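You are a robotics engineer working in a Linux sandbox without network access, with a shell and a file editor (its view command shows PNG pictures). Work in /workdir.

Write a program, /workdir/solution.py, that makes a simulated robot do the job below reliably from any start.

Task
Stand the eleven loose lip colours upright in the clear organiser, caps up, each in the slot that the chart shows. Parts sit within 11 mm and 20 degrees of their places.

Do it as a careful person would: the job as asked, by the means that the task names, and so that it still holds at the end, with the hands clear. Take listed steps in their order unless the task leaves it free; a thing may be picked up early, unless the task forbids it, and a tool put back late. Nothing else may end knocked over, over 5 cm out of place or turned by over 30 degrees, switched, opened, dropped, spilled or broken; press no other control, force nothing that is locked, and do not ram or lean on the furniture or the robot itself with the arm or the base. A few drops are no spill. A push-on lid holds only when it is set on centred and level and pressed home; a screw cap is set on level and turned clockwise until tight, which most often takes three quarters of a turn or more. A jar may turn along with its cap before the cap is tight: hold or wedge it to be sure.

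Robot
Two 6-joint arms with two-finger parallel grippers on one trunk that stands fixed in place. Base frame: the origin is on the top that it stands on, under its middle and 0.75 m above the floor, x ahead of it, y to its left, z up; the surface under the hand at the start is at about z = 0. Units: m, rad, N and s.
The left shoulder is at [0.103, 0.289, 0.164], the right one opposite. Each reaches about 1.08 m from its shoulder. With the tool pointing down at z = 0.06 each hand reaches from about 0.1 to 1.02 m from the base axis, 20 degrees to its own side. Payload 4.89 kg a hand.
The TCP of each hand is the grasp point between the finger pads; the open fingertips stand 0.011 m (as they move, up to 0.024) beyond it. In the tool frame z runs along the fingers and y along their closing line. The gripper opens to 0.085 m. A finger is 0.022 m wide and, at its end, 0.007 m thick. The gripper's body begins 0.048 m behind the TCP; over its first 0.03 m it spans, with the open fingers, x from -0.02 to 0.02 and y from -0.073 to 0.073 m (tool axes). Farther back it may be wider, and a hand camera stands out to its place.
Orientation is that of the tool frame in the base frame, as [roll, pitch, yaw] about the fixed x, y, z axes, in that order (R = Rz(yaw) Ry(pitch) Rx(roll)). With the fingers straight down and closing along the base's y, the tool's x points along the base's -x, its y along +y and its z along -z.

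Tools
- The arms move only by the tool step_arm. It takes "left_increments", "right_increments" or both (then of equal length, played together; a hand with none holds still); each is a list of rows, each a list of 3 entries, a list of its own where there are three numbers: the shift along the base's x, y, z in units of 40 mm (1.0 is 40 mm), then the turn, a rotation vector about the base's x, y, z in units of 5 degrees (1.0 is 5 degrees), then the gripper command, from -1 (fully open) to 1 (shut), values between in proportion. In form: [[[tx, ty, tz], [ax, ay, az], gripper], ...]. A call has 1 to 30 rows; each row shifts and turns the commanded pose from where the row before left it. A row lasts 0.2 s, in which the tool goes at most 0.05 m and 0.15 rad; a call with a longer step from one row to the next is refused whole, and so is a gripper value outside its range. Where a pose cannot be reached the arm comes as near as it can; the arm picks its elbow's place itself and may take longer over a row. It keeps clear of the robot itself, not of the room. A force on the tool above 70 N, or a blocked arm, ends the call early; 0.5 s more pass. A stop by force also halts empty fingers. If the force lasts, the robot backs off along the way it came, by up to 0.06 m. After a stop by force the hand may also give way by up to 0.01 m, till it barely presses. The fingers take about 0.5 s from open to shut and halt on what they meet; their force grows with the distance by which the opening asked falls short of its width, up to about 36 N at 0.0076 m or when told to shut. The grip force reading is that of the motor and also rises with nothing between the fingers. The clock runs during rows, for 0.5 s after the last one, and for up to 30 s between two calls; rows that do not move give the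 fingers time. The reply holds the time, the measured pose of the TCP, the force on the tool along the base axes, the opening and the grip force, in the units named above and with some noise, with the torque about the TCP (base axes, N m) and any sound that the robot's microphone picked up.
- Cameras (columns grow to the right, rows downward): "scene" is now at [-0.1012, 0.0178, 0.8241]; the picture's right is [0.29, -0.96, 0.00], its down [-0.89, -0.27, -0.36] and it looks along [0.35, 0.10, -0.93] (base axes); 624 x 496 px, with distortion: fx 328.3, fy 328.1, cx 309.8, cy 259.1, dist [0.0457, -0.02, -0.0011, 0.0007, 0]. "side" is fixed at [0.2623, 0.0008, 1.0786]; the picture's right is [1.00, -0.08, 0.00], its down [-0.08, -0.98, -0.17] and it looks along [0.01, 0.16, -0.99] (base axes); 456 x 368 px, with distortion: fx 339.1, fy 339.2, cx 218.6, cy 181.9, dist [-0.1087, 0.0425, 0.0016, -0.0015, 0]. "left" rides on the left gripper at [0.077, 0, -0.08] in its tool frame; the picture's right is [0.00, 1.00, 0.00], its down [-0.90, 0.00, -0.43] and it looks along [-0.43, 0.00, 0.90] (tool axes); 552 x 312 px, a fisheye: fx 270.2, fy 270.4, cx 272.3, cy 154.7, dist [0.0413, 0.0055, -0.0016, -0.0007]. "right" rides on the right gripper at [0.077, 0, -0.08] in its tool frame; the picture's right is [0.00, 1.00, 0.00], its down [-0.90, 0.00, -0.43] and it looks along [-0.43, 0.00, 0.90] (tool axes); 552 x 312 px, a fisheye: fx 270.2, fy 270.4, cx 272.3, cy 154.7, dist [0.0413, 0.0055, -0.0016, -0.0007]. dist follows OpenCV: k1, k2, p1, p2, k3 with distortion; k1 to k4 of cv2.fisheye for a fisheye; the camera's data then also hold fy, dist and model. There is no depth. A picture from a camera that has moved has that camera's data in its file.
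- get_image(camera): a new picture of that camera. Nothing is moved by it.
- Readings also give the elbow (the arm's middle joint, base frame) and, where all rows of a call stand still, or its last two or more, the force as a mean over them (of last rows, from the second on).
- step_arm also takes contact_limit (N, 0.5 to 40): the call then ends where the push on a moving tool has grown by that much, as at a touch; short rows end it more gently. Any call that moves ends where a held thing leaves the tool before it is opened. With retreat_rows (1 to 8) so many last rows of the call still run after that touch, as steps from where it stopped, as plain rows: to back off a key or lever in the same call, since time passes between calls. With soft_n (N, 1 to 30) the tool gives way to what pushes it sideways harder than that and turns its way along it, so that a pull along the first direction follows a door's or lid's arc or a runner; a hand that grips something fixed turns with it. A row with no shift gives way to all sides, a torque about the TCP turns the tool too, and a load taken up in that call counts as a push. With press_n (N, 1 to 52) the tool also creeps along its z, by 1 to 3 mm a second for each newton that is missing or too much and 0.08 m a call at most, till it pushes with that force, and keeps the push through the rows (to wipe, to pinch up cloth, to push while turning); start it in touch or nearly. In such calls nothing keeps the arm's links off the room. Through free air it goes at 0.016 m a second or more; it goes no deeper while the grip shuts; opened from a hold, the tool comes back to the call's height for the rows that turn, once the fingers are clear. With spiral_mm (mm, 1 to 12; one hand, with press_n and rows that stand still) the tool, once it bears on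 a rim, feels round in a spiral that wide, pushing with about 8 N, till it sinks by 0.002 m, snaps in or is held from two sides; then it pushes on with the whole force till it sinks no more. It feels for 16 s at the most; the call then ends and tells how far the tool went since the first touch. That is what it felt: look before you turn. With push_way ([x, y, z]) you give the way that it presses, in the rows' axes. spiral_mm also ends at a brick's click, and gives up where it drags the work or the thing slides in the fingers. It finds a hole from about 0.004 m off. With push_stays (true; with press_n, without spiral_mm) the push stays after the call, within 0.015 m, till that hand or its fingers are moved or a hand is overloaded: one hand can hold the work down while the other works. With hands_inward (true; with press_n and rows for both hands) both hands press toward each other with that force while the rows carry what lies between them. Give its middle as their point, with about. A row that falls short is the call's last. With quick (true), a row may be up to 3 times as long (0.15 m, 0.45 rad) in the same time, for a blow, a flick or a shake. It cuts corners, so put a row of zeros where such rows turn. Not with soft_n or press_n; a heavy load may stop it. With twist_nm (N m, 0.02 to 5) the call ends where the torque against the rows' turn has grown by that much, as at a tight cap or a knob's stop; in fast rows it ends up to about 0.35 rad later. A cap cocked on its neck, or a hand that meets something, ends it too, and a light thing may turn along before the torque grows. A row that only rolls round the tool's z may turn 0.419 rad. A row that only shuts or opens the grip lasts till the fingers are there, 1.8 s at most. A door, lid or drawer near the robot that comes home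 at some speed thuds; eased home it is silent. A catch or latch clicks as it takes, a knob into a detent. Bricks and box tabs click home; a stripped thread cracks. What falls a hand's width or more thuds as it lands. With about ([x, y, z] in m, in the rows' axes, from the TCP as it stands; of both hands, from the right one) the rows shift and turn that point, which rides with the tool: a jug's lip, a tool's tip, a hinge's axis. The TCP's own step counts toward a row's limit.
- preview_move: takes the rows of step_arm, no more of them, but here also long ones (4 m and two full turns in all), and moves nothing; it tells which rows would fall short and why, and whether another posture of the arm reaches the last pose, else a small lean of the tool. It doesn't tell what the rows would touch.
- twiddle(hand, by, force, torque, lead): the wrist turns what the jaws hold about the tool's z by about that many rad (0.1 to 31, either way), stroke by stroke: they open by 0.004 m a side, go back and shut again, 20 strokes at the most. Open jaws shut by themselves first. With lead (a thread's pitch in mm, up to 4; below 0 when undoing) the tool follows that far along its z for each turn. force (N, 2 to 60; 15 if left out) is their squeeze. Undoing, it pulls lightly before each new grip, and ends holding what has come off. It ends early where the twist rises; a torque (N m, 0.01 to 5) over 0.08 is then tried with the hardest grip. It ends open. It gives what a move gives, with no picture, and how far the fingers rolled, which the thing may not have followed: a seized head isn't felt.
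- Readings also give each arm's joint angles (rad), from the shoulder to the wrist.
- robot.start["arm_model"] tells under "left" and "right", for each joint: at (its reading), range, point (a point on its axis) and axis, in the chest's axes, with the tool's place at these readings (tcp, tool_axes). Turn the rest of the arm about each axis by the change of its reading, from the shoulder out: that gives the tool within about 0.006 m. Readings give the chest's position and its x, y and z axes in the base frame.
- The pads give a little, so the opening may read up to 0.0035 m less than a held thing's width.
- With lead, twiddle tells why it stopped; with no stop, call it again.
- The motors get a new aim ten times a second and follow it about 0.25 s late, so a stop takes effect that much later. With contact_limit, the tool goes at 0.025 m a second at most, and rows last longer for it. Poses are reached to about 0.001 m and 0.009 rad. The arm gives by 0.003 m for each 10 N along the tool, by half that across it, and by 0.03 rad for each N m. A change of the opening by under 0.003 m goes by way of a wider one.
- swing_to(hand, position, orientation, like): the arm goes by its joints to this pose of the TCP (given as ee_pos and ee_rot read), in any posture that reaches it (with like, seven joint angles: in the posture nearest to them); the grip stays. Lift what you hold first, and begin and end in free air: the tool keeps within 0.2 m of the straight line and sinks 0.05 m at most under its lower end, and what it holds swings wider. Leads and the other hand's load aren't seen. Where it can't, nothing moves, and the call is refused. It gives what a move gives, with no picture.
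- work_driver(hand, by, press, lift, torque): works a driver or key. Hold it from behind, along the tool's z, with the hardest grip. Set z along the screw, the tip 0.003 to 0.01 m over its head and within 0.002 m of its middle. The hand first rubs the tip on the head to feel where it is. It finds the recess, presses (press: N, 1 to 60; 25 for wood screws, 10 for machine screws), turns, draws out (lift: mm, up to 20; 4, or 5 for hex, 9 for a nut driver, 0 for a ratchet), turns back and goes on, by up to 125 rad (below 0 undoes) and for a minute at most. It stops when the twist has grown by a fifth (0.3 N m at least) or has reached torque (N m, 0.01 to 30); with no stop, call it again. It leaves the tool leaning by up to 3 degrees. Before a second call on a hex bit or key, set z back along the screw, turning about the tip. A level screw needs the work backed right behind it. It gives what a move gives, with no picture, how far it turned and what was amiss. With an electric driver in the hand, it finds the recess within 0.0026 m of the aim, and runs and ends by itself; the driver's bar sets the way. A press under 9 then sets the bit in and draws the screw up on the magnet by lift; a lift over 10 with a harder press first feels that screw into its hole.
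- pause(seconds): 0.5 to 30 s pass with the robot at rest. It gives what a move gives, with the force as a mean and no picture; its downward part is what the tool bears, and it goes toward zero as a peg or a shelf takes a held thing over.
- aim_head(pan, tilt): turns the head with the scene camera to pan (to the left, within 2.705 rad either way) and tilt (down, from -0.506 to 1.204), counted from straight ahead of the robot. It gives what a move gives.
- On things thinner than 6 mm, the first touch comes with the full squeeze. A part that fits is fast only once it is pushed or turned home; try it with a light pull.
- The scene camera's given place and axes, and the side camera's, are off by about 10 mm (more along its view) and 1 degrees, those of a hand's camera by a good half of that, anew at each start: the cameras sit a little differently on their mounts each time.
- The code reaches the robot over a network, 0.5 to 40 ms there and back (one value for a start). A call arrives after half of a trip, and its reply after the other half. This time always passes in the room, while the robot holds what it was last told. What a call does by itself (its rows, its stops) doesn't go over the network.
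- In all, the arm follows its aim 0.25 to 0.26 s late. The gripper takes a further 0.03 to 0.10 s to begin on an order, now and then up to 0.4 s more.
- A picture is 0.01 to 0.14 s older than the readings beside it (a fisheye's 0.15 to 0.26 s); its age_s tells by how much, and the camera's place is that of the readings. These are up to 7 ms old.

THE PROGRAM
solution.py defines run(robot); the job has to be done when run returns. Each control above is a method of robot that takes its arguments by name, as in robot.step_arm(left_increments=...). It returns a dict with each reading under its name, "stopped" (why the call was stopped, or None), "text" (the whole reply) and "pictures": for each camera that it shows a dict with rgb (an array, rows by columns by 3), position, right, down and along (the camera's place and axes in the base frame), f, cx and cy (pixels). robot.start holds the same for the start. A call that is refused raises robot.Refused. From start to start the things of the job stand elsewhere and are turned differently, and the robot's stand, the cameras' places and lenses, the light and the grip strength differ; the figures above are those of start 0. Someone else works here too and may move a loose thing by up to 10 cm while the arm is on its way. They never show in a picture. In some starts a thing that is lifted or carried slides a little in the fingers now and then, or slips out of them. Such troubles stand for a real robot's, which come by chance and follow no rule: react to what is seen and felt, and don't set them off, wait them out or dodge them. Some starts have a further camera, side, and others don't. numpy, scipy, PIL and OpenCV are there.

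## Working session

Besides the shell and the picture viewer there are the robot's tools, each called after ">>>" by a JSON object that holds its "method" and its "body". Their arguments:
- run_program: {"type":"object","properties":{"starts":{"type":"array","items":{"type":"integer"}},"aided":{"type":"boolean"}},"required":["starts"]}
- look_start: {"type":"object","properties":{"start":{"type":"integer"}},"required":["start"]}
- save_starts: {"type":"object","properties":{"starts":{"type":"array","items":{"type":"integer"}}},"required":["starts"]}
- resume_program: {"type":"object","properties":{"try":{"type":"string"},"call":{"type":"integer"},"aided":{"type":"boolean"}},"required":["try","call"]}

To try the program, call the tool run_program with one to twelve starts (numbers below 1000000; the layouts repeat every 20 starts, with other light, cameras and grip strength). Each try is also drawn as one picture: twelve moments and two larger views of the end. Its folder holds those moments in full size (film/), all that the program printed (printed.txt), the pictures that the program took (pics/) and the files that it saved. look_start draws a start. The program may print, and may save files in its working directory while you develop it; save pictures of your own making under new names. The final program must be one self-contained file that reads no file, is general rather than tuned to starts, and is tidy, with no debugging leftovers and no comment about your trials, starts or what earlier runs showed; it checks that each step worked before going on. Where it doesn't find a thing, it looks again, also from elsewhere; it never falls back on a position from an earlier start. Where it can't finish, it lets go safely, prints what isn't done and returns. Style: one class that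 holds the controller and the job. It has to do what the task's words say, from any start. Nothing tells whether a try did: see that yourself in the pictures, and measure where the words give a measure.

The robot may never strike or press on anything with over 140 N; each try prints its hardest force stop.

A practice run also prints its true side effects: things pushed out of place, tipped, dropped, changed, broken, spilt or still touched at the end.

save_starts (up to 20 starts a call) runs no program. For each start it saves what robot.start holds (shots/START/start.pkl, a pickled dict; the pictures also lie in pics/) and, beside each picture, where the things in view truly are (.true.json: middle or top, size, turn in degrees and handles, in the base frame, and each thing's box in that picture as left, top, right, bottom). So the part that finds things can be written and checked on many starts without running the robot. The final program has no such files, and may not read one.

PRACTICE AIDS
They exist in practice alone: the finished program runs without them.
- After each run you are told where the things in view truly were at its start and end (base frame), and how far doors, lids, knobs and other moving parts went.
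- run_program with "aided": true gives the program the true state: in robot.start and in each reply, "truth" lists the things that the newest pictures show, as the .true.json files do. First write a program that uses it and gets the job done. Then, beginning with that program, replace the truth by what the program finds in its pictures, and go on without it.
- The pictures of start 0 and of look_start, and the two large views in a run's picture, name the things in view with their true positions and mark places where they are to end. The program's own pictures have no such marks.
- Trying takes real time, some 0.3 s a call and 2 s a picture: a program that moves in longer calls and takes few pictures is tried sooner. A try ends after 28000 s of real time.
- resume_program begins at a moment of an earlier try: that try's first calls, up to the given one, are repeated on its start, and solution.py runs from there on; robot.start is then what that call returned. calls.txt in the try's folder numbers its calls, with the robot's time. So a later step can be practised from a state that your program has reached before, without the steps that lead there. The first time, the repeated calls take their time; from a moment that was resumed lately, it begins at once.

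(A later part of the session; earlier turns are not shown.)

```bash
cd /workdir; cat runs/014_start16/log.txt | cut -c1-170; grep -E "organiser |chart " runs/014_start17/log.txt
```

```text
  12.8   18 look 1 first_survey [0.279, 0.172, 0.228, 0.034, -12.204]
  15.8   23 look 2 first_survey [0.281, -0.031, 0.231, -0.091, -12.204]
  18.4   29 look 3 first_survey [0.279, -0.234, 0.232, -0.091, -11.688]
  29.1   45 look 4 locate_organiser [0.373, -0.111, 0.188, -0.091, -5.386]
  33.9   52 look 5 locate_organiser [0.335, -0.077, 0.14, -49.709, 28.132]
  37.4   57 look 6 locate_organiser [0.295, -0.112, 0.128, 0.091, 41.883]
  40.9   62 look 7 locate_organiser [0.336, -0.149, 0.141, 49.881, 28.361]
  40.9   64 organiser 0.95 [ 0.3364 -0.1151  0.5067  0.    ] [ -0.9   3.1 -10.7] [-0.36 -0.15  0.26]
  47.1   70 look 8 read_chart [0.336, 0.072, 0.329, 0.023, 47.67]
  47.1   78 chart 0.49 [0.4641 0.099  2.     0.0095] None
  56.5   85 look 9 run [0.358, 0.016, 0.328, 0.023, 48.128]
  56.5   92 chart 0.51 [0.4616 0.047  2.     0.0113] None
  67.7  101 look 10 run [0.367, 0.107, 0.208, -0.206, -5.099]
   preview left hand would fall short: row 2, 3 (row 2: the arm would meet the robot's body; short by 0.021 m and 0.122 rad; no clear posture reaches the last po
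   preview left hand would fall short: row 4, 5 (row 4: the arm would meet the robot's body; short by 0.048 m and 0.087 rad; no clear posture reaches the last po
   preview left hand would fall short: row 2, 3 (row 2: the arm would meet the robot's body; short by 0.035 m and 0.192 rad; no clear posture reaches the last po
   preview left hand would fall short: row 6, 7 (row 6: the arm would meet the robot's body; short by 0.05 m and 0.14 rad; no clear posture reaches the last pose
   preview left hand would fall short: row 5, 6 (row 5: the arm would meet the robot's body; short by 0.043 m and 0.157 rad; no clear posture reaches the last po
   preview left hand would fall short: row 2, 3 (row 2: the arm would meet the robot's body; short by 0.039 m and 0.209 rad; no clear posture reaches the last po
   preview left hand would fall short: row 3, 4, 5 (row 3: the arm would meet the robot's body; short by 0.008 m and 0.017 rad; no clear posture reaches the last
   preview left hand would fall short: row 2, 3 (row 2: the arm would meet the robot's body; short by 0.049 m and 0.279 rad; no clear posture reaches the last po
   preview left hand would fall short: row 6, 7 (row 6: the arm would meet the robot's body; short by 0.071 m and 0.175 rad; no clear posture reaches the last po
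   preview left hand would fall short: row 5, 6 (row 5: the arm would meet the robot's body; short by 0.062 m and 0.209 rad; no clear posture reaches the last po
   preview left hand would fall short: row 2, 3 (row 2: the arm can't take that pose from this posture; short by 0.062 m and 0.297 rad; no clear posture reaches 
   preview left hand would fall short: row 3, 4, 5 (row 3: the arm would meet the robot's body; short by 0.026 m and 0.035 rad; no clear posture reaches the last
   preview left hand would fall short: row 2, 3 (row 2: the arm would meet the robot's body; short by 0.069 m and 0.349 rad; no clear posture reaches the last po
   preview left hand would fall short: row 6, 7 (row 6: the arm would meet the robot's body; short by 0.092 m and 0.227 rad; no clear posture reaches the last po
   preview left hand would fall short: row 5, 6 (row 5: the arm would meet the robot's body; short by 0.083 m and 0.244 rad; no clear posture reaches the last po
  73.9  112 look 11 run [0.316, 0.21, 0.118, 40.313, 45.206]
   preview left hand would fall short: row 3 (row 3: the arm would meet the robot's body; short by 0.02 m and 0.314 rad; another posture of the arm reaches the l
   preview left hand would fall short: row 3 (row 3: the arm would meet the robot's body; short by 0.032 m and 0.262 rad; another posture of the arm reaches the 
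   preview left hand would fall short: row 3 (row 3: the arm would meet the robot's body; short by 0.034 m and 0.332 rad; another posture of the arm reaches the 
   preview left hand would fall short: row 7, 8 (row 7: the arm would meet the robot's body; short by 0.021 m and 0.035 rad; another posture of the arm reaches t
   preview left hand would fall short: row 5, 6 (row 5: the arm would meet the robot's body; short by 0.017 m and 0.052 rad; another posture of the arm reaches t
   preview left hand would fall short: row 3 (row 3: the arm would meet the robot's body; short by 0.025 m and 0.297 rad; another posture of the arm reaches the 
   preview left hand would fall short: row 3 (row 3: the arm would meet the robot's body; short by 0.038 m and 0.244 rad; another posture of the arm reaches the 
   preview left hand would fall short: row 3 (row 3: the arm would meet the robot's body; short by 0.02 m and 0.314 rad; another posture of the arm reaches the l
   preview left hand would fall short: row 7, 8 (row 7: the arm would meet the robot's body; short by 0.015 m and 0.035 rad; another posture of the arm reaches t
   preview left hand would fall short: row 5, 6 (row 5: the arm would meet the robot's body; short by 0.013 m and 0.035 rad; another posture of the arm reaches t
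   preview left hand would fall short: row 3 (row 3: the arm would meet the robot's body; short by 0.034 m and 0.279 rad; another posture of the arm reaches the 
   preview left hand would fall short: row 3 (row 3: the arm would meet the robot's body; short by 0.053 m and 0.227 rad; another posture of the arm reaches the 
   preview left hand would fall short: row 3 (row 3: the arm would meet the robot's body; short by 0.033 m and 0.279 rad; another posture of the arm reaches the 
   preview left hand would fall short: row 8 (row 8: the arm would meet the robot's body; short by 0.059 m and 0.0 rad; another posture of the arm reaches the la
   preview left hand would fall short: row 6 (row 6: the arm would meet the robot's body; short by 0.059 m and 0.0 rad; another posture of the arm reaches the la
  78.1  122 look 12 run [0.353, 0.194, 0.119, 80.019, 44.977]
  82.8  127 look 13 run [0.246, 0.209, 0.11, -1.237, -0.229]
  84.9  131 look 14 run [0.248, 0.173, 0.108, -0.034, 0.344]
  87.4  135 look 15 run [0.246, 0.081, 0.109, 12.868, -0.0]
  89.6  138 look 16 run [0.226, 0.021, 0.106, 6.222, -0.286]
  93.5  144 look 17 run [0.239, 0.011, 0.116, -40.026, 45.206]
  97.8  149 look 18 run [0.239, -0.064, 0.117, 40.084, 44.805]
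 101.7  154 look 19 run [0.274, -0.069, 0.108, -4.904, 0.115]
 104.0  158 look 20 run [0.257, -0.124, 0.107, -5.878, -0.0]
 106.3  162 look 21 run [0.282, -0.18, 0.108, -8.972, -0.0]
 108.6  167 look 22 run [0.283, -0.221, 0.108, -5.42, -0.0]
 110.9  171 look 23 run [0.275, -0.26, 0.108, 4.102, -0.0]
 110.9  171 previews 50
  30.6   48 look 4 locate_organiser [0.32, -0.118, 0.206, 0.206, -5.329]
  35.3   54 look 5 locate_organiser [0.285, -0.084, 0.141, -49.996, 28.304]
  38.9   59 look 6 locate_organiser [0.24, -0.116, 0.127, -0.206, 41.826]
  42.5   64 look 7 locate_organiser [0.284, -0.153, 0.141, 50.11, 28.018]
  42.5   66 organiser 0.99 [ 0.286  -0.1153  0.6729  0.    ] [1.2 2.8 0.9] [-0.11  0.37 -0.48]
  48.8   74 look 8 read_chart [0.287, 0.076, 0.332, 0.091, 48.128]
  48.8   82 chart 0.51 [0.4298 0.0508 2.     0.0076] None
  58.4   97 chart 0.51 [0.4311 0.049  4.     0.0076] None
```

```bash
cd /workdir && ls -la . dev runs && cat mk.sh && cat dev/main.py
```

```text
.:
total 136
drwxr-xr-x  9 agent agent  4096 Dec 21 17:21 .
drwxr-xr-x 22 root  root   4096 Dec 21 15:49 ..
drwxr-xr-x  2 agent agent  4096 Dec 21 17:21 __pycache__
-rw-r--r--  1 agent agent 10306 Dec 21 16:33 aid1.py
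-rw-r--r--  1 agent agent  4767 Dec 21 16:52 base1.py
drwxr-xr-x  2 agent agent  4096 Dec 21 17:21 dev
-rw-r--r--  1 agent agent  2230 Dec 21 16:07 explib.py
-rw-r--r--  1 agent agent  2480 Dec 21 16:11 fit0.py
-rw-r--r--  1 agent agent   710 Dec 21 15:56 m.py
-rw-r--r--  1 agent agent   385 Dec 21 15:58 m2.py
-rwxr-xr-x  1 agent agent   143 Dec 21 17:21 mk.sh
-rw-r--r--  1 agent agent   767 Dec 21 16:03 mont.py
drwxr-xr-x  2 agent agent  4096 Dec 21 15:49 pics
drwxr-xr-x 29 agent agent  4096 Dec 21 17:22 runs
drwxr-xr-x 22 agent agent  4096 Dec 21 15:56 shots
-rw-r--r--  1 agent agent 33283 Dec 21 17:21 solution.py
drwxr-xr-x  3 agent agent  4096 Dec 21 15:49 start0
-rw-r--r--  1 agent agent   805 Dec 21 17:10 t.py
-rw-r--r--  1 agent agent  1637 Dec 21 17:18 t2.py
drwxr-xr-x  2 agent agent  4096 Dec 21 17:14 tmp
-rw-r--r--  1 agent agent   233 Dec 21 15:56 up.py
-rw-r--r--  1 agent agent   891 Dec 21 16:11 vis0.py

dev:
total 68
drwxr-xr-x 2 agent agent  4096 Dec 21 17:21 .
drwxr-xr-x 9 agent agent  4096 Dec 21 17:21 ..
-rw-r--r-- 1 agent agent  2947 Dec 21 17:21 hbase.py
-rw-r--r-- 1 agent agent   884 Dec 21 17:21 hdata.py
-rw-r--r-- 1 agent agent 29452 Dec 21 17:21 main.py
-rw-r--r-- 1 agent agent 10108 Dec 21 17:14 v1.py
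-rw-r--r-- 1 agent agent  6702 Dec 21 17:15 v2.py

runs:
total 116
drwxr-xr-x 29 agent agent 4096 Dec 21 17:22 .
drwxr-xr-x  9 agent agent 4096 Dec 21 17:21 ..
drwxr-xr-x  3 agent agent 4096 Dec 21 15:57 002_start4
drwxr-xr-x  4 agent agent 4096 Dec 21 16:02 003_start0
drwxr-xr-x  4 agent agent 4096 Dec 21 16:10 004_start0
drwxr-xr-x  4 agent agent 4096 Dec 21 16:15 005_start0
drwxr-xr-x  4 agent agent 4096 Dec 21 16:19 006_start0
drwxr-xr-x  4 agent agent 4096 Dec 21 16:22 007_start0
drwxr-xr-x  4 agent agent 4096 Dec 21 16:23 008_start0
drwxr-xr-x  4 agent agent 4096 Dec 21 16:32 009_start0
drwxr-xr-x  4 agent agent 4096 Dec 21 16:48 010_start1
drwxr-xr-x  4 agent agent 4096 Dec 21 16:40 010_start14
drwxr-xr-x  4 agent agent 4096 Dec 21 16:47 010_start5
drwxr-xr-x  4 agent agent 4096 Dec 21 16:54 011_start0
drwxr-xr-x  4 agent agent 4096 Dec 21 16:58 012_start10
drwxr-xr-x  4 agent agent 4096 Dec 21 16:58 012_start11
drwxr-xr-x  4 agent agent 4096 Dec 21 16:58 012_start12
drwxr-xr-x  4 agent agent 4096 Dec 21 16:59 012_start13
drwxr-xr-x  4 agent agent 4096 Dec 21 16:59 012_start15
drwxr-xr-x  4 agent agent 4096 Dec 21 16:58 012_start2
drwxr-xr-x  4 agent agent 4096 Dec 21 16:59 012_start3
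drwxr-xr-x  4 agent agent 4096 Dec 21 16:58 012_start4
drwxr-xr-x  4 agent agent 4096 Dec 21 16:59 012_start6
drwxr-xr-x  4 agent agent 4096 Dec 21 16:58 012_start7
drwxr-xr-x  4 agent agent 4096 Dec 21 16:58 012_start8
drwxr-xr-x  4 agent agent 4096 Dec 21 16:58 012_start9
drwxr-xr-x  4 agent agent 4096 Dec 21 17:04 013_start0
drwxr-xr-x  4 agent agent 4096 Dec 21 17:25 014_start16
drwxr-xr-x  4 agent agent 4096 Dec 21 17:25 014_start17
#!/bin/bash
cd /workdir; cat dev/main.py > solution.py; for h in "$@"; do cat dev/$h.py >> solution.py; done; python -m py_compile solution.py
"""Stand the eleven loose lip colours in the clear organiser, caps up, as the chart shows.

The right arm is parked and the left one does the work, guided by its hand camera. A lying
tube is first laid on a free part of the desk, then taken by its cap with the hand at 45 degrees,
so that a quarter turn of the hand stands it up. Every move is checked beforehand against a model
of the hand and of the things seen, and every step is checked afterwards.

A pose is [x, y, z, yaw, tilt]: the TCP in metres, then degrees. At tilt 0 the fingers point down;
a positive tilt swings them toward the yaw direction, with the camera underneath.
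A tone is (brightness, red, blue), as logarithms relative to the bare desk.
"""
from itertools import product
from types import SimpleNamespace

import cv2
import numpy as np
from scipy.ndimage import map_coordinates
from scipy.optimize import least_squares, linear_sum_assignment
from scipy.spatial.distance import cdist
from scipy.spatial.transform import Rotation

# Diameter, length and height of the seam under the cap, then the coloured bands from the foot up:
# from, to, width (all in mm) and tone.
TUBES = {
    "red and white lipstick": (20, 73, 28, [(0, 28, 20, -.45, .65, -.05), (28, 73, 20, .1, 0, 0)]),
    "black lipstick": (19, 69, 26, [(0, 69, 19, -1.8, 0, .03)]),
    "yellow gloss": (22, 83, 50, [(8.5, 49, 15.5, -.04, .15, -.38), (51, 79, 15.5, 0, .14, -.35)]),
    "pale pink gloss": (18, 80, 50, [(5, 50, 14, .12, .09, .02), (50, 73, 12, .05, .06, .035)]),
    "lilac gloss": (18, 95, 63.5, [(2, 20, 15, -.15, .07, .06), (20, 95.5, 17.5, -.12, .06, .21)]),
    "grey gloss": (17, 97, 34, [(12, 26, 6, -.5, .24, -.03), (26, 34, 16.5, -.55, .68, -.1),
                                (34, 97, 17, -.07, .01, .04)]),
    "rose gloss": (13, 95, 61.5, [(1, 32, 13, -.7, .73, -.02), (32, 61.5, 13, -.42, .44, 0),
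                                  (61.5, 95.5, 13, -.18, .14, -.04)]),
    "mauve gloss": (15, 100, 64, [(7.5, 64, 11.5, -.24, .22, .055), (64, 101, 15, .09, .025, -.05)]),
    "coral gloss": (14, 97, 59.5, [(7.5, 59.5, 11.5, -.22, .44, -.05), (59.5, 98, 14, -.3, .09, -.12)]),
    "nude gloss": (13, 118, 75.5, [(-.5, 75.5, 13, -.05, .22, -.075), (75.5, 118.5, 13, -.04, .21, -.09)]),
    "cherry gloss": (15, 100, 64, [(7.5, 64, 11.5, -.35, .47, .015), (64, 101, 15, .12, .02, -.045)]),
}

# The organiser: four rows of six slots under a rim that rises toward the back.
PITCH = np.array([.02588, .02616])
FRONT_RIM, RIM_RISE = .0177, .461
SLOT_FLOORS = (.003, .008)
BACK_ROW_TOPS = {2: .119, 3: .149}

# The chart: its lean, the width of a cell, the spans of the front and the second row up its face,
# and the scale of its drawings.
CHART_LEAN, CHART_CELL, CHART_SCALE = 71, .0517, .75
CHART_ROWS = ((.083, .198), (.214, .332))

# The hand, in the tool frame.
FULL_OPENING = .085
PAD_HALF, PAD_TIP = .011, .0243
PAD_CORNER = np.array([-PAD_HALF, 0, PAD_TIP])
CAMERA = np.array([.077, 0, -.08])
SIGHT = np.array([-.32, 0, .947])
FINGER_BOXES = np.array([[(-.011, 0, -.014), (.011, .0072, PAD_TIP)], [(-.0075, 0, -.014), (.0075, .0135, .0185)],
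                         [(-.014, -.002, -.034), (.014, .034, -.013)]])
BODY_BOXES = np.array([[(-.02, -.073, -.085), (.02, .073, -.034)], [(-.056, -.04, -.14), (.065, .04, -.068)],
                       [(.06, -.018, -.1), (.096, .018, -.062)], [(-.045, -.045, -.3), (.045, .045, -.14)]])
WRIST_BACK, WRIST_LINK, WRIST_SIDE, WRIST_RADIUS = .242, .1, .134, .058

UP = np.array([0, 0, 1.])
TONES = np.array([[1 / 3, 1 / 3, 1 / 3], [1, -1, 0], [0, -1, 1]], np.float32)


def heading(degrees):
    angle = np.radians(degrees)
    return np.stack([np.cos(angle), np.sin(angle), 0 * angle], -1)


def bearing(vector):
    return np.degrees(np.arctan2(vector[..., 1], vector[..., 0]))


def unit(vector):
    return vector / (np.linalg.norm(vector, axis=-1, keepdims=True) + 1e-12)


def tool_axes(yaw, tilt):
    turn = Rotation.from_euler("ZY", np.stack([yaw, np.negative(tilt)], -1), degrees=True)
    return turn.as_matrix() * [-1, 1, -1]


def shifted(pose, shift):
    return np.r_[pose[:3] + shift, pose[3:]]


def sample(image, pixels):
    return cv2.remap(image, pixels.astype(np.float32), None, cv2.INTER_LINEAR)


def likeness(tone, wanted):
    """How well a tone agrees with the wanted one, from 0 to 1."""
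    spread = .03 + .17 * np.hypot(wanted[1], wanted[2]) + .06 * max(-wanted[0] - 1, 0)
    error = (tone - wanted) / [.3 + .15 * abs(wanted[0]), spread, spread]
    return np.exp(-.5 * (error ** 2).sum(-1))


def contrast(difference):
    """How distinct a difference of tones is, from 0 to 1."""
    size = np.linalg.norm(difference / [.2, .06, .06], axis=-1)
    return size / (size + .7)


class LipColourJob:
    """The controller and the job. A step that fails raises RuntimeError, and the job takes it up anew."""

    def __init__(self, robot):
        self.robot = robot
        self.readings = dict(robot.start)
        self.base = np.array(robot.start["arm_model"]["left"]["point"][0]) * [1, 1, 0]
        self.opening = {"left": FULL_OPENING, "right": FULL_OPENING}
        self.mount = np.zeros(6)
        self.desk_tint = None
        self.organiser = None
        self.chart = None
        self.headroom = .085
        self.held = None
        self.tubes = []
        for name, (diameter, length, seam, bands) in TUBES.items():
            self.tubes.append(SimpleNamespace(
                name=name, radius=diameter / 2e3, length=length / 1e3, seam=seam / 1e3,
                bands=np.array(bands) / [1e3, 1e3, 1e3, 1, 1, 1],
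                foot=None, axis=None, slot=None, placed=False, failures=0))

    # ------------------------------------------------------------------ moving

    def tool(self, hand="left"):
        """The measured place and axes of the tool."""
        axes = Rotation.from_euler("xyz", self.readings[hand + "_ee_rot"]).as_matrix()
        return np.array(self.readings[hand + "_ee_pos"]), axes

    def pose(self, hand="left"):
        """The measured pose, with the yaw wound up as far as the wrist is."""
        place, axes = self.tool(hand)
        yaw, pitch, _ = Rotation.from_matrix(axes * [-1, 1, -1]).as_euler("ZYX", degrees=True)
        joints = np.degrees(self.readings[hand + "_joint angles"])
        wound = (joints[-1] - joints[0]) * (1 if hand == "left" else -1)
        return np.r_[place, yaw + 360 * round((wound - yaw) / 360), -pitch]

    @staticmethod
    def subdivide(path, step, turn):
        poses = [path[0]]
        for a, b in zip(path, path[1:]):
            count = np.ceil(max(np.linalg.norm(b[:3] - a[:3]) / step, np.linalg.norm(b[3:] - a[3:]) / turn))
            poses += list(np.linspace(a, b, int(count) + 1)[1:])
        return np.array(poses)

    def grip_command(self, hand):
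        return float(np.clip(1 - 2 * self.opening[hand] / FULL_OPENING, -1, 1))

    def rows(self, path, step, turn, hand="left"):
        poses = self.subdivide([self.pose(hand)] + list(path), step, turn)
        axes = tool_axes(poses[:, 3], poses[:, 4])
        axes[0] = self.tool(hand)[1]
        return [[((b[:3] - a[:3]) / .04).tolist(),
                 (Rotation.from_matrix(new @ old.T).as_rotvec(degrees=True) / 5).tolist(), self.grip_command(hand)]
                for a, b, old, new in zip(poses, poses[1:], axes, axes[1:])]

    def play(self, rows, hand="left", **options):
        """Play rows; tell whether they were stopped, and notice a tube that has gone."""
        stopped = None
        for first in range(0, len(rows), 30):
            reply = self.robot.step_arm(**{hand + "_increments": rows[first:first + 30]}, **options)
            self.readings.update(reply)
            stopped = reply["stopped"]
            if stopped:
                break
        if self.held and not self.has(self.held.tube):
            tube, self.held = self.held.tube, None
            tube.foot = None
            raise RuntimeError(f"the {tube.name} left the fingers")
        return bool(stopped)

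    def move(self, path, step=.04, hand="left"):
        self.play(self.rows(path, step, 7, hand), hand)
        error = self.pose(hand) - path[-1]
        if np.linalg.norm(error[:3]) > .008 or np.abs(error[3:]).max() > 3:
            raise RuntimeError(f"the {hand} arm did not get where it was sent")

    def slide(self, *legs, **options):
        """Shift the tool without turning it; each leg is a shift and the length of its rows."""
        rows = []
        for shift, step in legs:
            count = int(np.ceil(np.linalg.norm(shift) / step))
            if count:
                rows += [[(shift / count / .04).tolist(), [0, 0, 0], self.grip_command("left")]] * count
        return self.play(rows, **options)

    def set_opening(self, width):
        if width != self.opening["left"]:
            self.opening["left"] = width
            self.play([[[0, 0, 0], [0, 0, 0], self.grip_command("left")]])

    def has(self, tube):
        return abs(self.readings["left_grip_width"] - 2 * tube.radius) < .0035

    def in_reach(self, path):
        rows = self.rows(path, .15, 40)
        if not rows:
            return True
        try:
            return "short" not in self.robot.preview_move(left_increments=rows)["text"]
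        except self.robot.Refused:
            return False

    # ------------------------------------------------------------------ keeping clear

    @staticmethod
    def hand_boxes(opening):
        finger = FINGER_BOXES + [0, opening / 2, 0]
        return np.concatenate([finger, np.sort(finger * [1, -1, 1], axis=1), BODY_BOXES])

    @staticmethod
    def tube_balls(foot, axis, radius, length, margin=0):
        """A tube as balls (x, y, z, radius): a string along its axis and a ring at either end."""
< truncated lines 302-374 >
...N)) * UP - np.sin(np.radians(CHART_LEAN)) * heading(yaw)
        gaps = np.minimum(gaps, ((points - [x, y, 0]) @ facing - radii).min(1) - .008)
        gaps = np.minimum(gaps, (points[..., 2] - radii).min(1) - self.headroom)
        return np.where(np.abs(poses[:, 3] - pointing) < 170, gaps, -1)

    def is_clear(self, path, balls, margin, held=None):
        """A path has to keep its margin, though near its ends it may be as close as they are."""
        poses = self.subdivide(path, .008, 4)
        gaps = self.clearance(poses, max(self.opening["left"], 2 * held.tube.radius if held else 0), balls, held)
        travel = np.r_[0, np.cumsum(np.linalg.norm(np.diff(poses, axis=0) * [1, 1, 1, .002, .002], axis=1))]
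        needed = np.minimum(margin, np.minimum(gaps[0] + .05 * travel, max(gaps[-1], 0) + .05 * travel[-1]
                                               - .05 * travel))
        return (gaps >= needed - .001).all()

    def route(self, goal, then=(), start=None):
        """The lowest clear way to a pose, from which the arm can go on through the poses given; or None."""
        lead = [] if start is None else start
        here = lead[-1] if lead else self.pose()
        balls = self.obstacles()
        lane = self.organiser[0] - .06
        refusals = 0
        for lift, detour in product((0, .02, .045, .08, .13, .2), range(4)):
            height = max(here[2], goal[2]) + lift
            first, last = shifted(here, (height - here[2]) * UP), shifted(goal, (height - goal[2]) * UP)
            middle = (first + last) / 2
            between = ([], [np.r_[first[:3], middle[3], last[4]]], [np.r_[lane, middle[1:]]],
                       [np.r_[lane, first[1:]], np.r_[lane, last[1:]]])[detour]
            path = [first] + between + [last, goal]
            if self.is_clear([here] + path, balls, .008, self.held):
                if self.in_reach(lead + path + list(then)):
                    return path
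                refusals += 1
                if refusals == 3:
                    break
        for middle in (np.r_[lane, self.organiser[1], .24, 0, 0], np.r_[lane + .06, self.organiser[1] + .1, .2, 0, 0]):
            path = [shifted(here, .06 * UP), middle, shifted(goal, .06 * UP), goal]
            if self.is_clear([here] + path, balls, .008, self.held) and self.in_reach(lead + path + list(then)):
                return path
        return None

    def travel(self, goal):
        path = self.route(goal)
        if path:
            self.move(path)
        return bool(path)

    # ------------------------------------------------------------------ seeing

    def look(self):
        """Let the arm settle and take a picture with the left hand's camera."""
        self.readings.update(self.robot.pause(seconds=.5))
        picture = self.robot.get_image(camera="left")["pictures"]["left"]
        return self.develop(picture, *self.tool(), self.readings["left_grip_width"])

    def develop(self, picture, place, axes, opening):
        logs = np.log(cv2.GaussianBlur(picture["rgb"].astype(np.float32), (0, 0), .6) + 8)
        view = SimpleNamespace(
            origin=np.array(picture["position"]), tool=(place, axes), opening=opening, grey=logs.mean(2),
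            axes=Rotation.from_matrix(np.array([picture[k] for k in ("right", "down", "along")]).T).as_matrix(),
            focal=np.array([picture["f"], picture["fy"]]), centre=np.array([picture["cx"], picture["cy"]]),
            distortion=np.array(picture["dist"], float))
        self.mask_fingers(view)
        tone = logs @ TONES.T
        if self.desk_tint is None:
            self.desk_tint = np.median(tone[:150, 100:-100, 1:].reshape(-1, 2), 0)
        desk = view.valid * np.exp(-(((tone[..., 1:] - self.desk_tint) / .08) ** 2).sum(2))
        level = np.median(view.grey[desk >= min(.4, desk.max())])
        desk = desk * np.exp(-((view.grey - level - .15) / .5) ** 2)
        sums = cv2.resize(np.dstack([tone * desk[..., None], desk]).astype(np.float32), None, fx=.125, fy=.125,
                          interpolation=cv2.INTER_AREA)
        sums = cv2.GaussianBlur(sums, (0, 0), 3) + .01 * np.r_[level, self.desk_tint, 1]
        view.tone = (tone - cv2.resize(sums[..., :3] / sums[..., 3:], tone.shape[1::-1])).astype(np.float32)
        return view

    def mask_fingers(self, view):
        view.valid = np.ones(view.grey.shape, np.float32)
        lattice = np.array(list(product((0, .5, 1), repeat=3)))
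        for low, high in self.hand_boxes(view.opening)[:7]:
            self.hide(view, view.tool[0] + (low + lattice * (high - low)) @ view.tool[1].T)
        view.valid = cv2.erode(view.valid, np.ones((5, 5)))

    def hide(self, view, points):
        cv2.fillConvexPoly(view.valid, cv2.convexHull(self.project(view, points).astype(np.int32)), 0)

    def eye(self, view, mount=None):
        mount = self.mount if mount is None else mount
        return view.origin + view.axes @ mount[:3], view.axes @ Rotation.from_rotvec(mount[3:]).as_matrix()

    def project(self, view, points, mount=None):
        origin, axes = self.eye(view, mount)
        local = (points - origin) @ axes
        radius = np.hypot(local[..., 0], local[..., 1]) + 1e-12
        angle = np.arctan2(radius, local[..., 2])
        bent = angle * np.polyval(np.r_[view.distortion[::-1], 1], angle * angle)
        return local[..., :2] * (bent / radius)[..., None] * view.focal + view.centre

    def rays(self, view, pixels):
        flat = cv2.fisheye.undistortPoints(((pixels - view.centre) / view.focal)[None], np.eye(3), view.distortion)
        return unit(np.insert(flat[0], 2, 1, 1) @ self.eye(view)[1].T)

    @staticmethod
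    def viewpoint(target, yaw, tilt, distance):
        """The pose that shows a point just ahead of the fingers."""
        return np.r_[target - tool_axes(yaw, tilt) @ (CAMERA + distance * SIGHT), yaw, tilt]

    def look_at(self, target, yaw, tilt, distance):
        """Look at a point, from farther off where there is no room; None if the arm cannot get there."""
        for further in (0, .03, .07):
            pose = self.viewpoint(target, yaw, tilt, distance + further)
            if self.clearance(pose[None], self.opening["left"], self.obstacles(), self.held)[0] > .005:
                if self.travel(pose):
                    return self.look()
        return None

    # ------------------------------------------------------------------ the organiser and the chart

    def find_panel(self, views, drawing, lead, step, height, lean, xs, ys, yaws):
        """Find a leaning panel by its bright lines. The drawing has a layer for the level lines and one for
        the rising lines, and begins `lead` pixels below the base line. Gives a score and x, y, yaw, rise."""
        slack, sideways = int(.012 / np.sin(np.radians(lean)) / step), int((ys[1] - ys[0]) / 2 / step)
        across = (np.arange(drawing.shape[1] + 2 * sideways) - sideways - (drawing.shape[1] - 1) / 2) * step
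        along = (np.arange(drawing.shape[0] + 2 * slack) - slack - lead) * step
        best = (-np.inf, None)
        for yaw, x in product(yaws, xs):
            left = heading(yaw + 90)
            rising = heading(yaw) * np.cos(np.radians(lean)) + UP * np.sin(np.radians(lean))
            origin = np.array([x, np.mean(ys), height])
            points = origin + across[None, :, None] * left + along[:, None, None] * rising
            total = weight = 0
            for view in views:
                pixels = self.project(view, points)
                grey, valid = sample(view.grey, pixels), sample(view.valid, pixels)[..., None]
                smooth = cv2.blur(grey, (7, 1)), cv2.blur(grey, (1, 7))
                ridges = np.dstack([layer - np.maximum(np.roll(layer, 2, axis), np.roll(layer, -2, axis))
                                    for axis, layer in enumerate(smooth)])
                total, weight = total + valid * np.clip(ridges / .05, 0, 1), weight + valid
            scores = cv2.matchTemplate(total / np.maximum(weight, 1), drawing, cv2.TM_CCORR)
            i, j = np.unravel_index(scores.argmax(), scores.shape)
            if scores[i, j] > best[0]:
                found = origin + (j - sideways) * step * left + (i - slack) * step * rising
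                best = scores[i, j], np.array([found[0], found[1], yaw, found[2] - height])
        return best

    @staticmethod
    def line_drawing(level, rising, inside):
        """Lines count for a panel inside its outline, and against it where they run on outside."""
        lines = np.dstack([level, rising]) * np.where(inside, 1, -.5)[..., None]
        return (lines / lines[lines > 0].sum()).astype(np.float32)

    def find_rim(self, views, xs, ys, yaws):
        step, lean = .0015, np.degrees(np.arctan(RIM_RISE))
        column, row = np.meshgrid(np.arange(-73, 74) * step / PITCH[1],
                                  np.arange(-24, 42) * step * np.cos(np.radians(lean)) / PITCH[0])
        drawing = self.line_drawing(*[np.exp(-((k - np.round(k)) / .05) ** 2) for k in (row, column)],
                                    (np.abs(column) < 3.15) & (row > -.15))
        return self.find_panel(views, drawing, 24, step, FRONT_RIM, lean, xs, ys, yaws)

    def find_rim_near(self, view, guess, reach):
        return self.find_rim([view], guess[0] + np.arange(-reach, reach + 1e-6, .008),
                             (guess[1] - reach, guess[1] + reach), guess[2] + np.arange(-4.5, 5, 1.5))[1]

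    def rim_points(self, organiser, ahead=0):
        """Points on the walls' tops round the two free rows, each moved `ahead` along its wall."""
        spots = np.array([.25, .5, .75]) + ahead
        grid = [(i, j + k) for i, j, k in product(range(3), range(6), spots)]
        grid += [(i + k, j) for i, j, k in product(range(2), range(7), spots)]
        return self.on_rim(*np.array(grid).T, organiser)

    def rim_marks(self, view, organiser, mount, reach):
        """Where the bright walls truly cross the picture near the expected points."""
        pixels = self.project(view, self.rim_points(organiser), mount)
        along = unit(self.project(view, self.rim_points(organiser, .01), mount) - pixels)
        normal = along[:, ::-1] * [1, -1]
        offsets = np.arange(-reach - 3, reach + 3.01, .25)
        patch = (pixels[:, None, None] + offsets[:, None, None] * normal[:, None, None]
                 + np.arange(-2, 3)[:, None] * along[:, None, None])
        grey = map_coordinates(view.grey, [patch[..., 1], patch[..., 0]], order=3, mode="nearest").mean(2)
        ridge = grey[:, 12:-12] - np.maximum(grey[:, :-24], grey[:, 24:])
        crest = grey[:, 12:-12] - (grey[:, 4:-20] + grey[:, 20:-4]) / 2
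        best = np.where(ridge > ridge.max(1, keepdims=True) / 2, crest, -9).argmax(1)
        found = (ridge.max(1) > .025) & (best > 0) & (best < 8 * reach) & (sample(view.valid, pixels[None])[0] > .99)
        return pixels + offsets[12:-12][best][:, None] * normal, normal, found

    def fit_organiser(self, views):
        """Fit the organiser's pose and the camera's mount together; gives the share of the rim that agrees."""
        marks = [self.rim_marks(view, self.find_rim_near(view, self.organiser, .016), self.mount, 4) for view in views]

        def errors(x):
            points = self.rim_points(np.r_[x[:3], 0])
            return np.concatenate([((self.project(view, points, x[3:]) - pixels) * normal).sum(1)[found]
                                   for view, (pixels, normal, found) in zip(views, marks)]
                                  + [x[3:] / np.repeat([.02, .02], 3)])

        x = np.r_[self.organiser[:3], self.mount]
        for loss, reach in (("soft_l1", 4), ("soft_l1", 3), ("cauchy", 2), ("cauchy", 2), ("cauchy", 2)):
            x = least_squares(errors, x, loss=loss, f_scale=.4, x_scale=[1, 1, 500, 1, 1, 1, 5, 5, 5]).x
            marks = [self.rim_marks(view, np.r_[x[:3], 0], x[3:], reach) for view in views]
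        agreeing = (np.abs(errors(x)[:-6]) < .8).sum() / sum(len(found) for _, _, found in marks)
        return agreeing, np.r_[x[:3], 0], x[3:]

    def locate_organiser(self, views):
        score, self.organiser = self.find_rim(views, np.arange(.2, .46, .012), (-.35, .15), np.arange(-12, 13, 3))
        if score < .12:
            raise RuntimeError("the organiser was not found")
        for swing in (0, 12, -12):
            above = self.look_at(self.on_rim(1.2, 3), swing, -5, .26)
            if above is None:
                continue
            self.organiser = self.find_rim_near(above, self.organiser, .04) * [1, 1, 1, 0]
            close = [self.look_at(self.on_rim(1.2, 3), yaw + swing, tilt, .21)
                     for yaw, tilt in ((-50, 28), (0, 42), (50, 28))]
            close = [above] + [view for view in close if view]
            agreeing, organiser, mount = self.fit_organiser(close)
            if agreeing > .7 and len(close) > 2:
                self.organiser, self.mount = organiser, mount
                return above
        raise RuntimeError("the organiser's slots could not be measured")

    def find_chart(self, view):
        step = .002
        column, height = np.meshgrid(np.arange(-110, 111) * step / CHART_CELL, np.arange(25, 180) * step)
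        inside = (np.abs(column) < 3.3) & np.any([(height > low) & (height < high) for low, high in CHART_ROWS], 0)
        drawing = self.line_drawing(0 * column, np.exp(-((column - np.round(column)) / .04) ** 2), inside)
        x, y = self.organiser[:2]
        return self.find_panel([view], drawing, -25, step, 0, CHART_LEAN, x + np.arange(.1, .2, .005),
                               (y, y + .4), np.arange(-12, 13, 2))

    def chart_costs(self, view, chart):
        """How badly each tube, and lastly nothing, fits the drawing in each of the twelve cells."""
        return None

    def read_chart(self):
        for ahead, left in ((.0, .19), (.02, .13), (-.01, .24)):
            if self.travel(np.r_[self.organiser[:2] + [ahead, left], .33, 0, 48]):
                view = self.look()
                score, self.chart = self.find_chart(view)
                return
        raise RuntimeError("the chart could not be read")

    # ------------------------------------------------------------------ the job

    def clear_the_view(self):
        """Draw both hands back from the desk and swing the right arm round behind the robot."""
        for hand in ("right", "left"):
            path = [np.array([.36, self.pose(hand)[1], .4, 0, 0])]
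            if hand == "right":
                path += list(np.array([[.36, -.42, .36, 0, 0], [.27, -.68, .33, -30, 0], [.06, -.75, .3, -60, 0],
                                       [-.15, -.71, .3, -90, 0], [-.38, -.7, .3, -90, 0]]))
            self.move(path, hand=hand)

    def first_survey(self):
        views = []
        for y in (.17, -.03, -.23):
            self.move([np.array([.28, y, .23, 0, -12])])
            views.append(self.look())
        return views


def run(robot):
    LipColourJob(robot).run()
```

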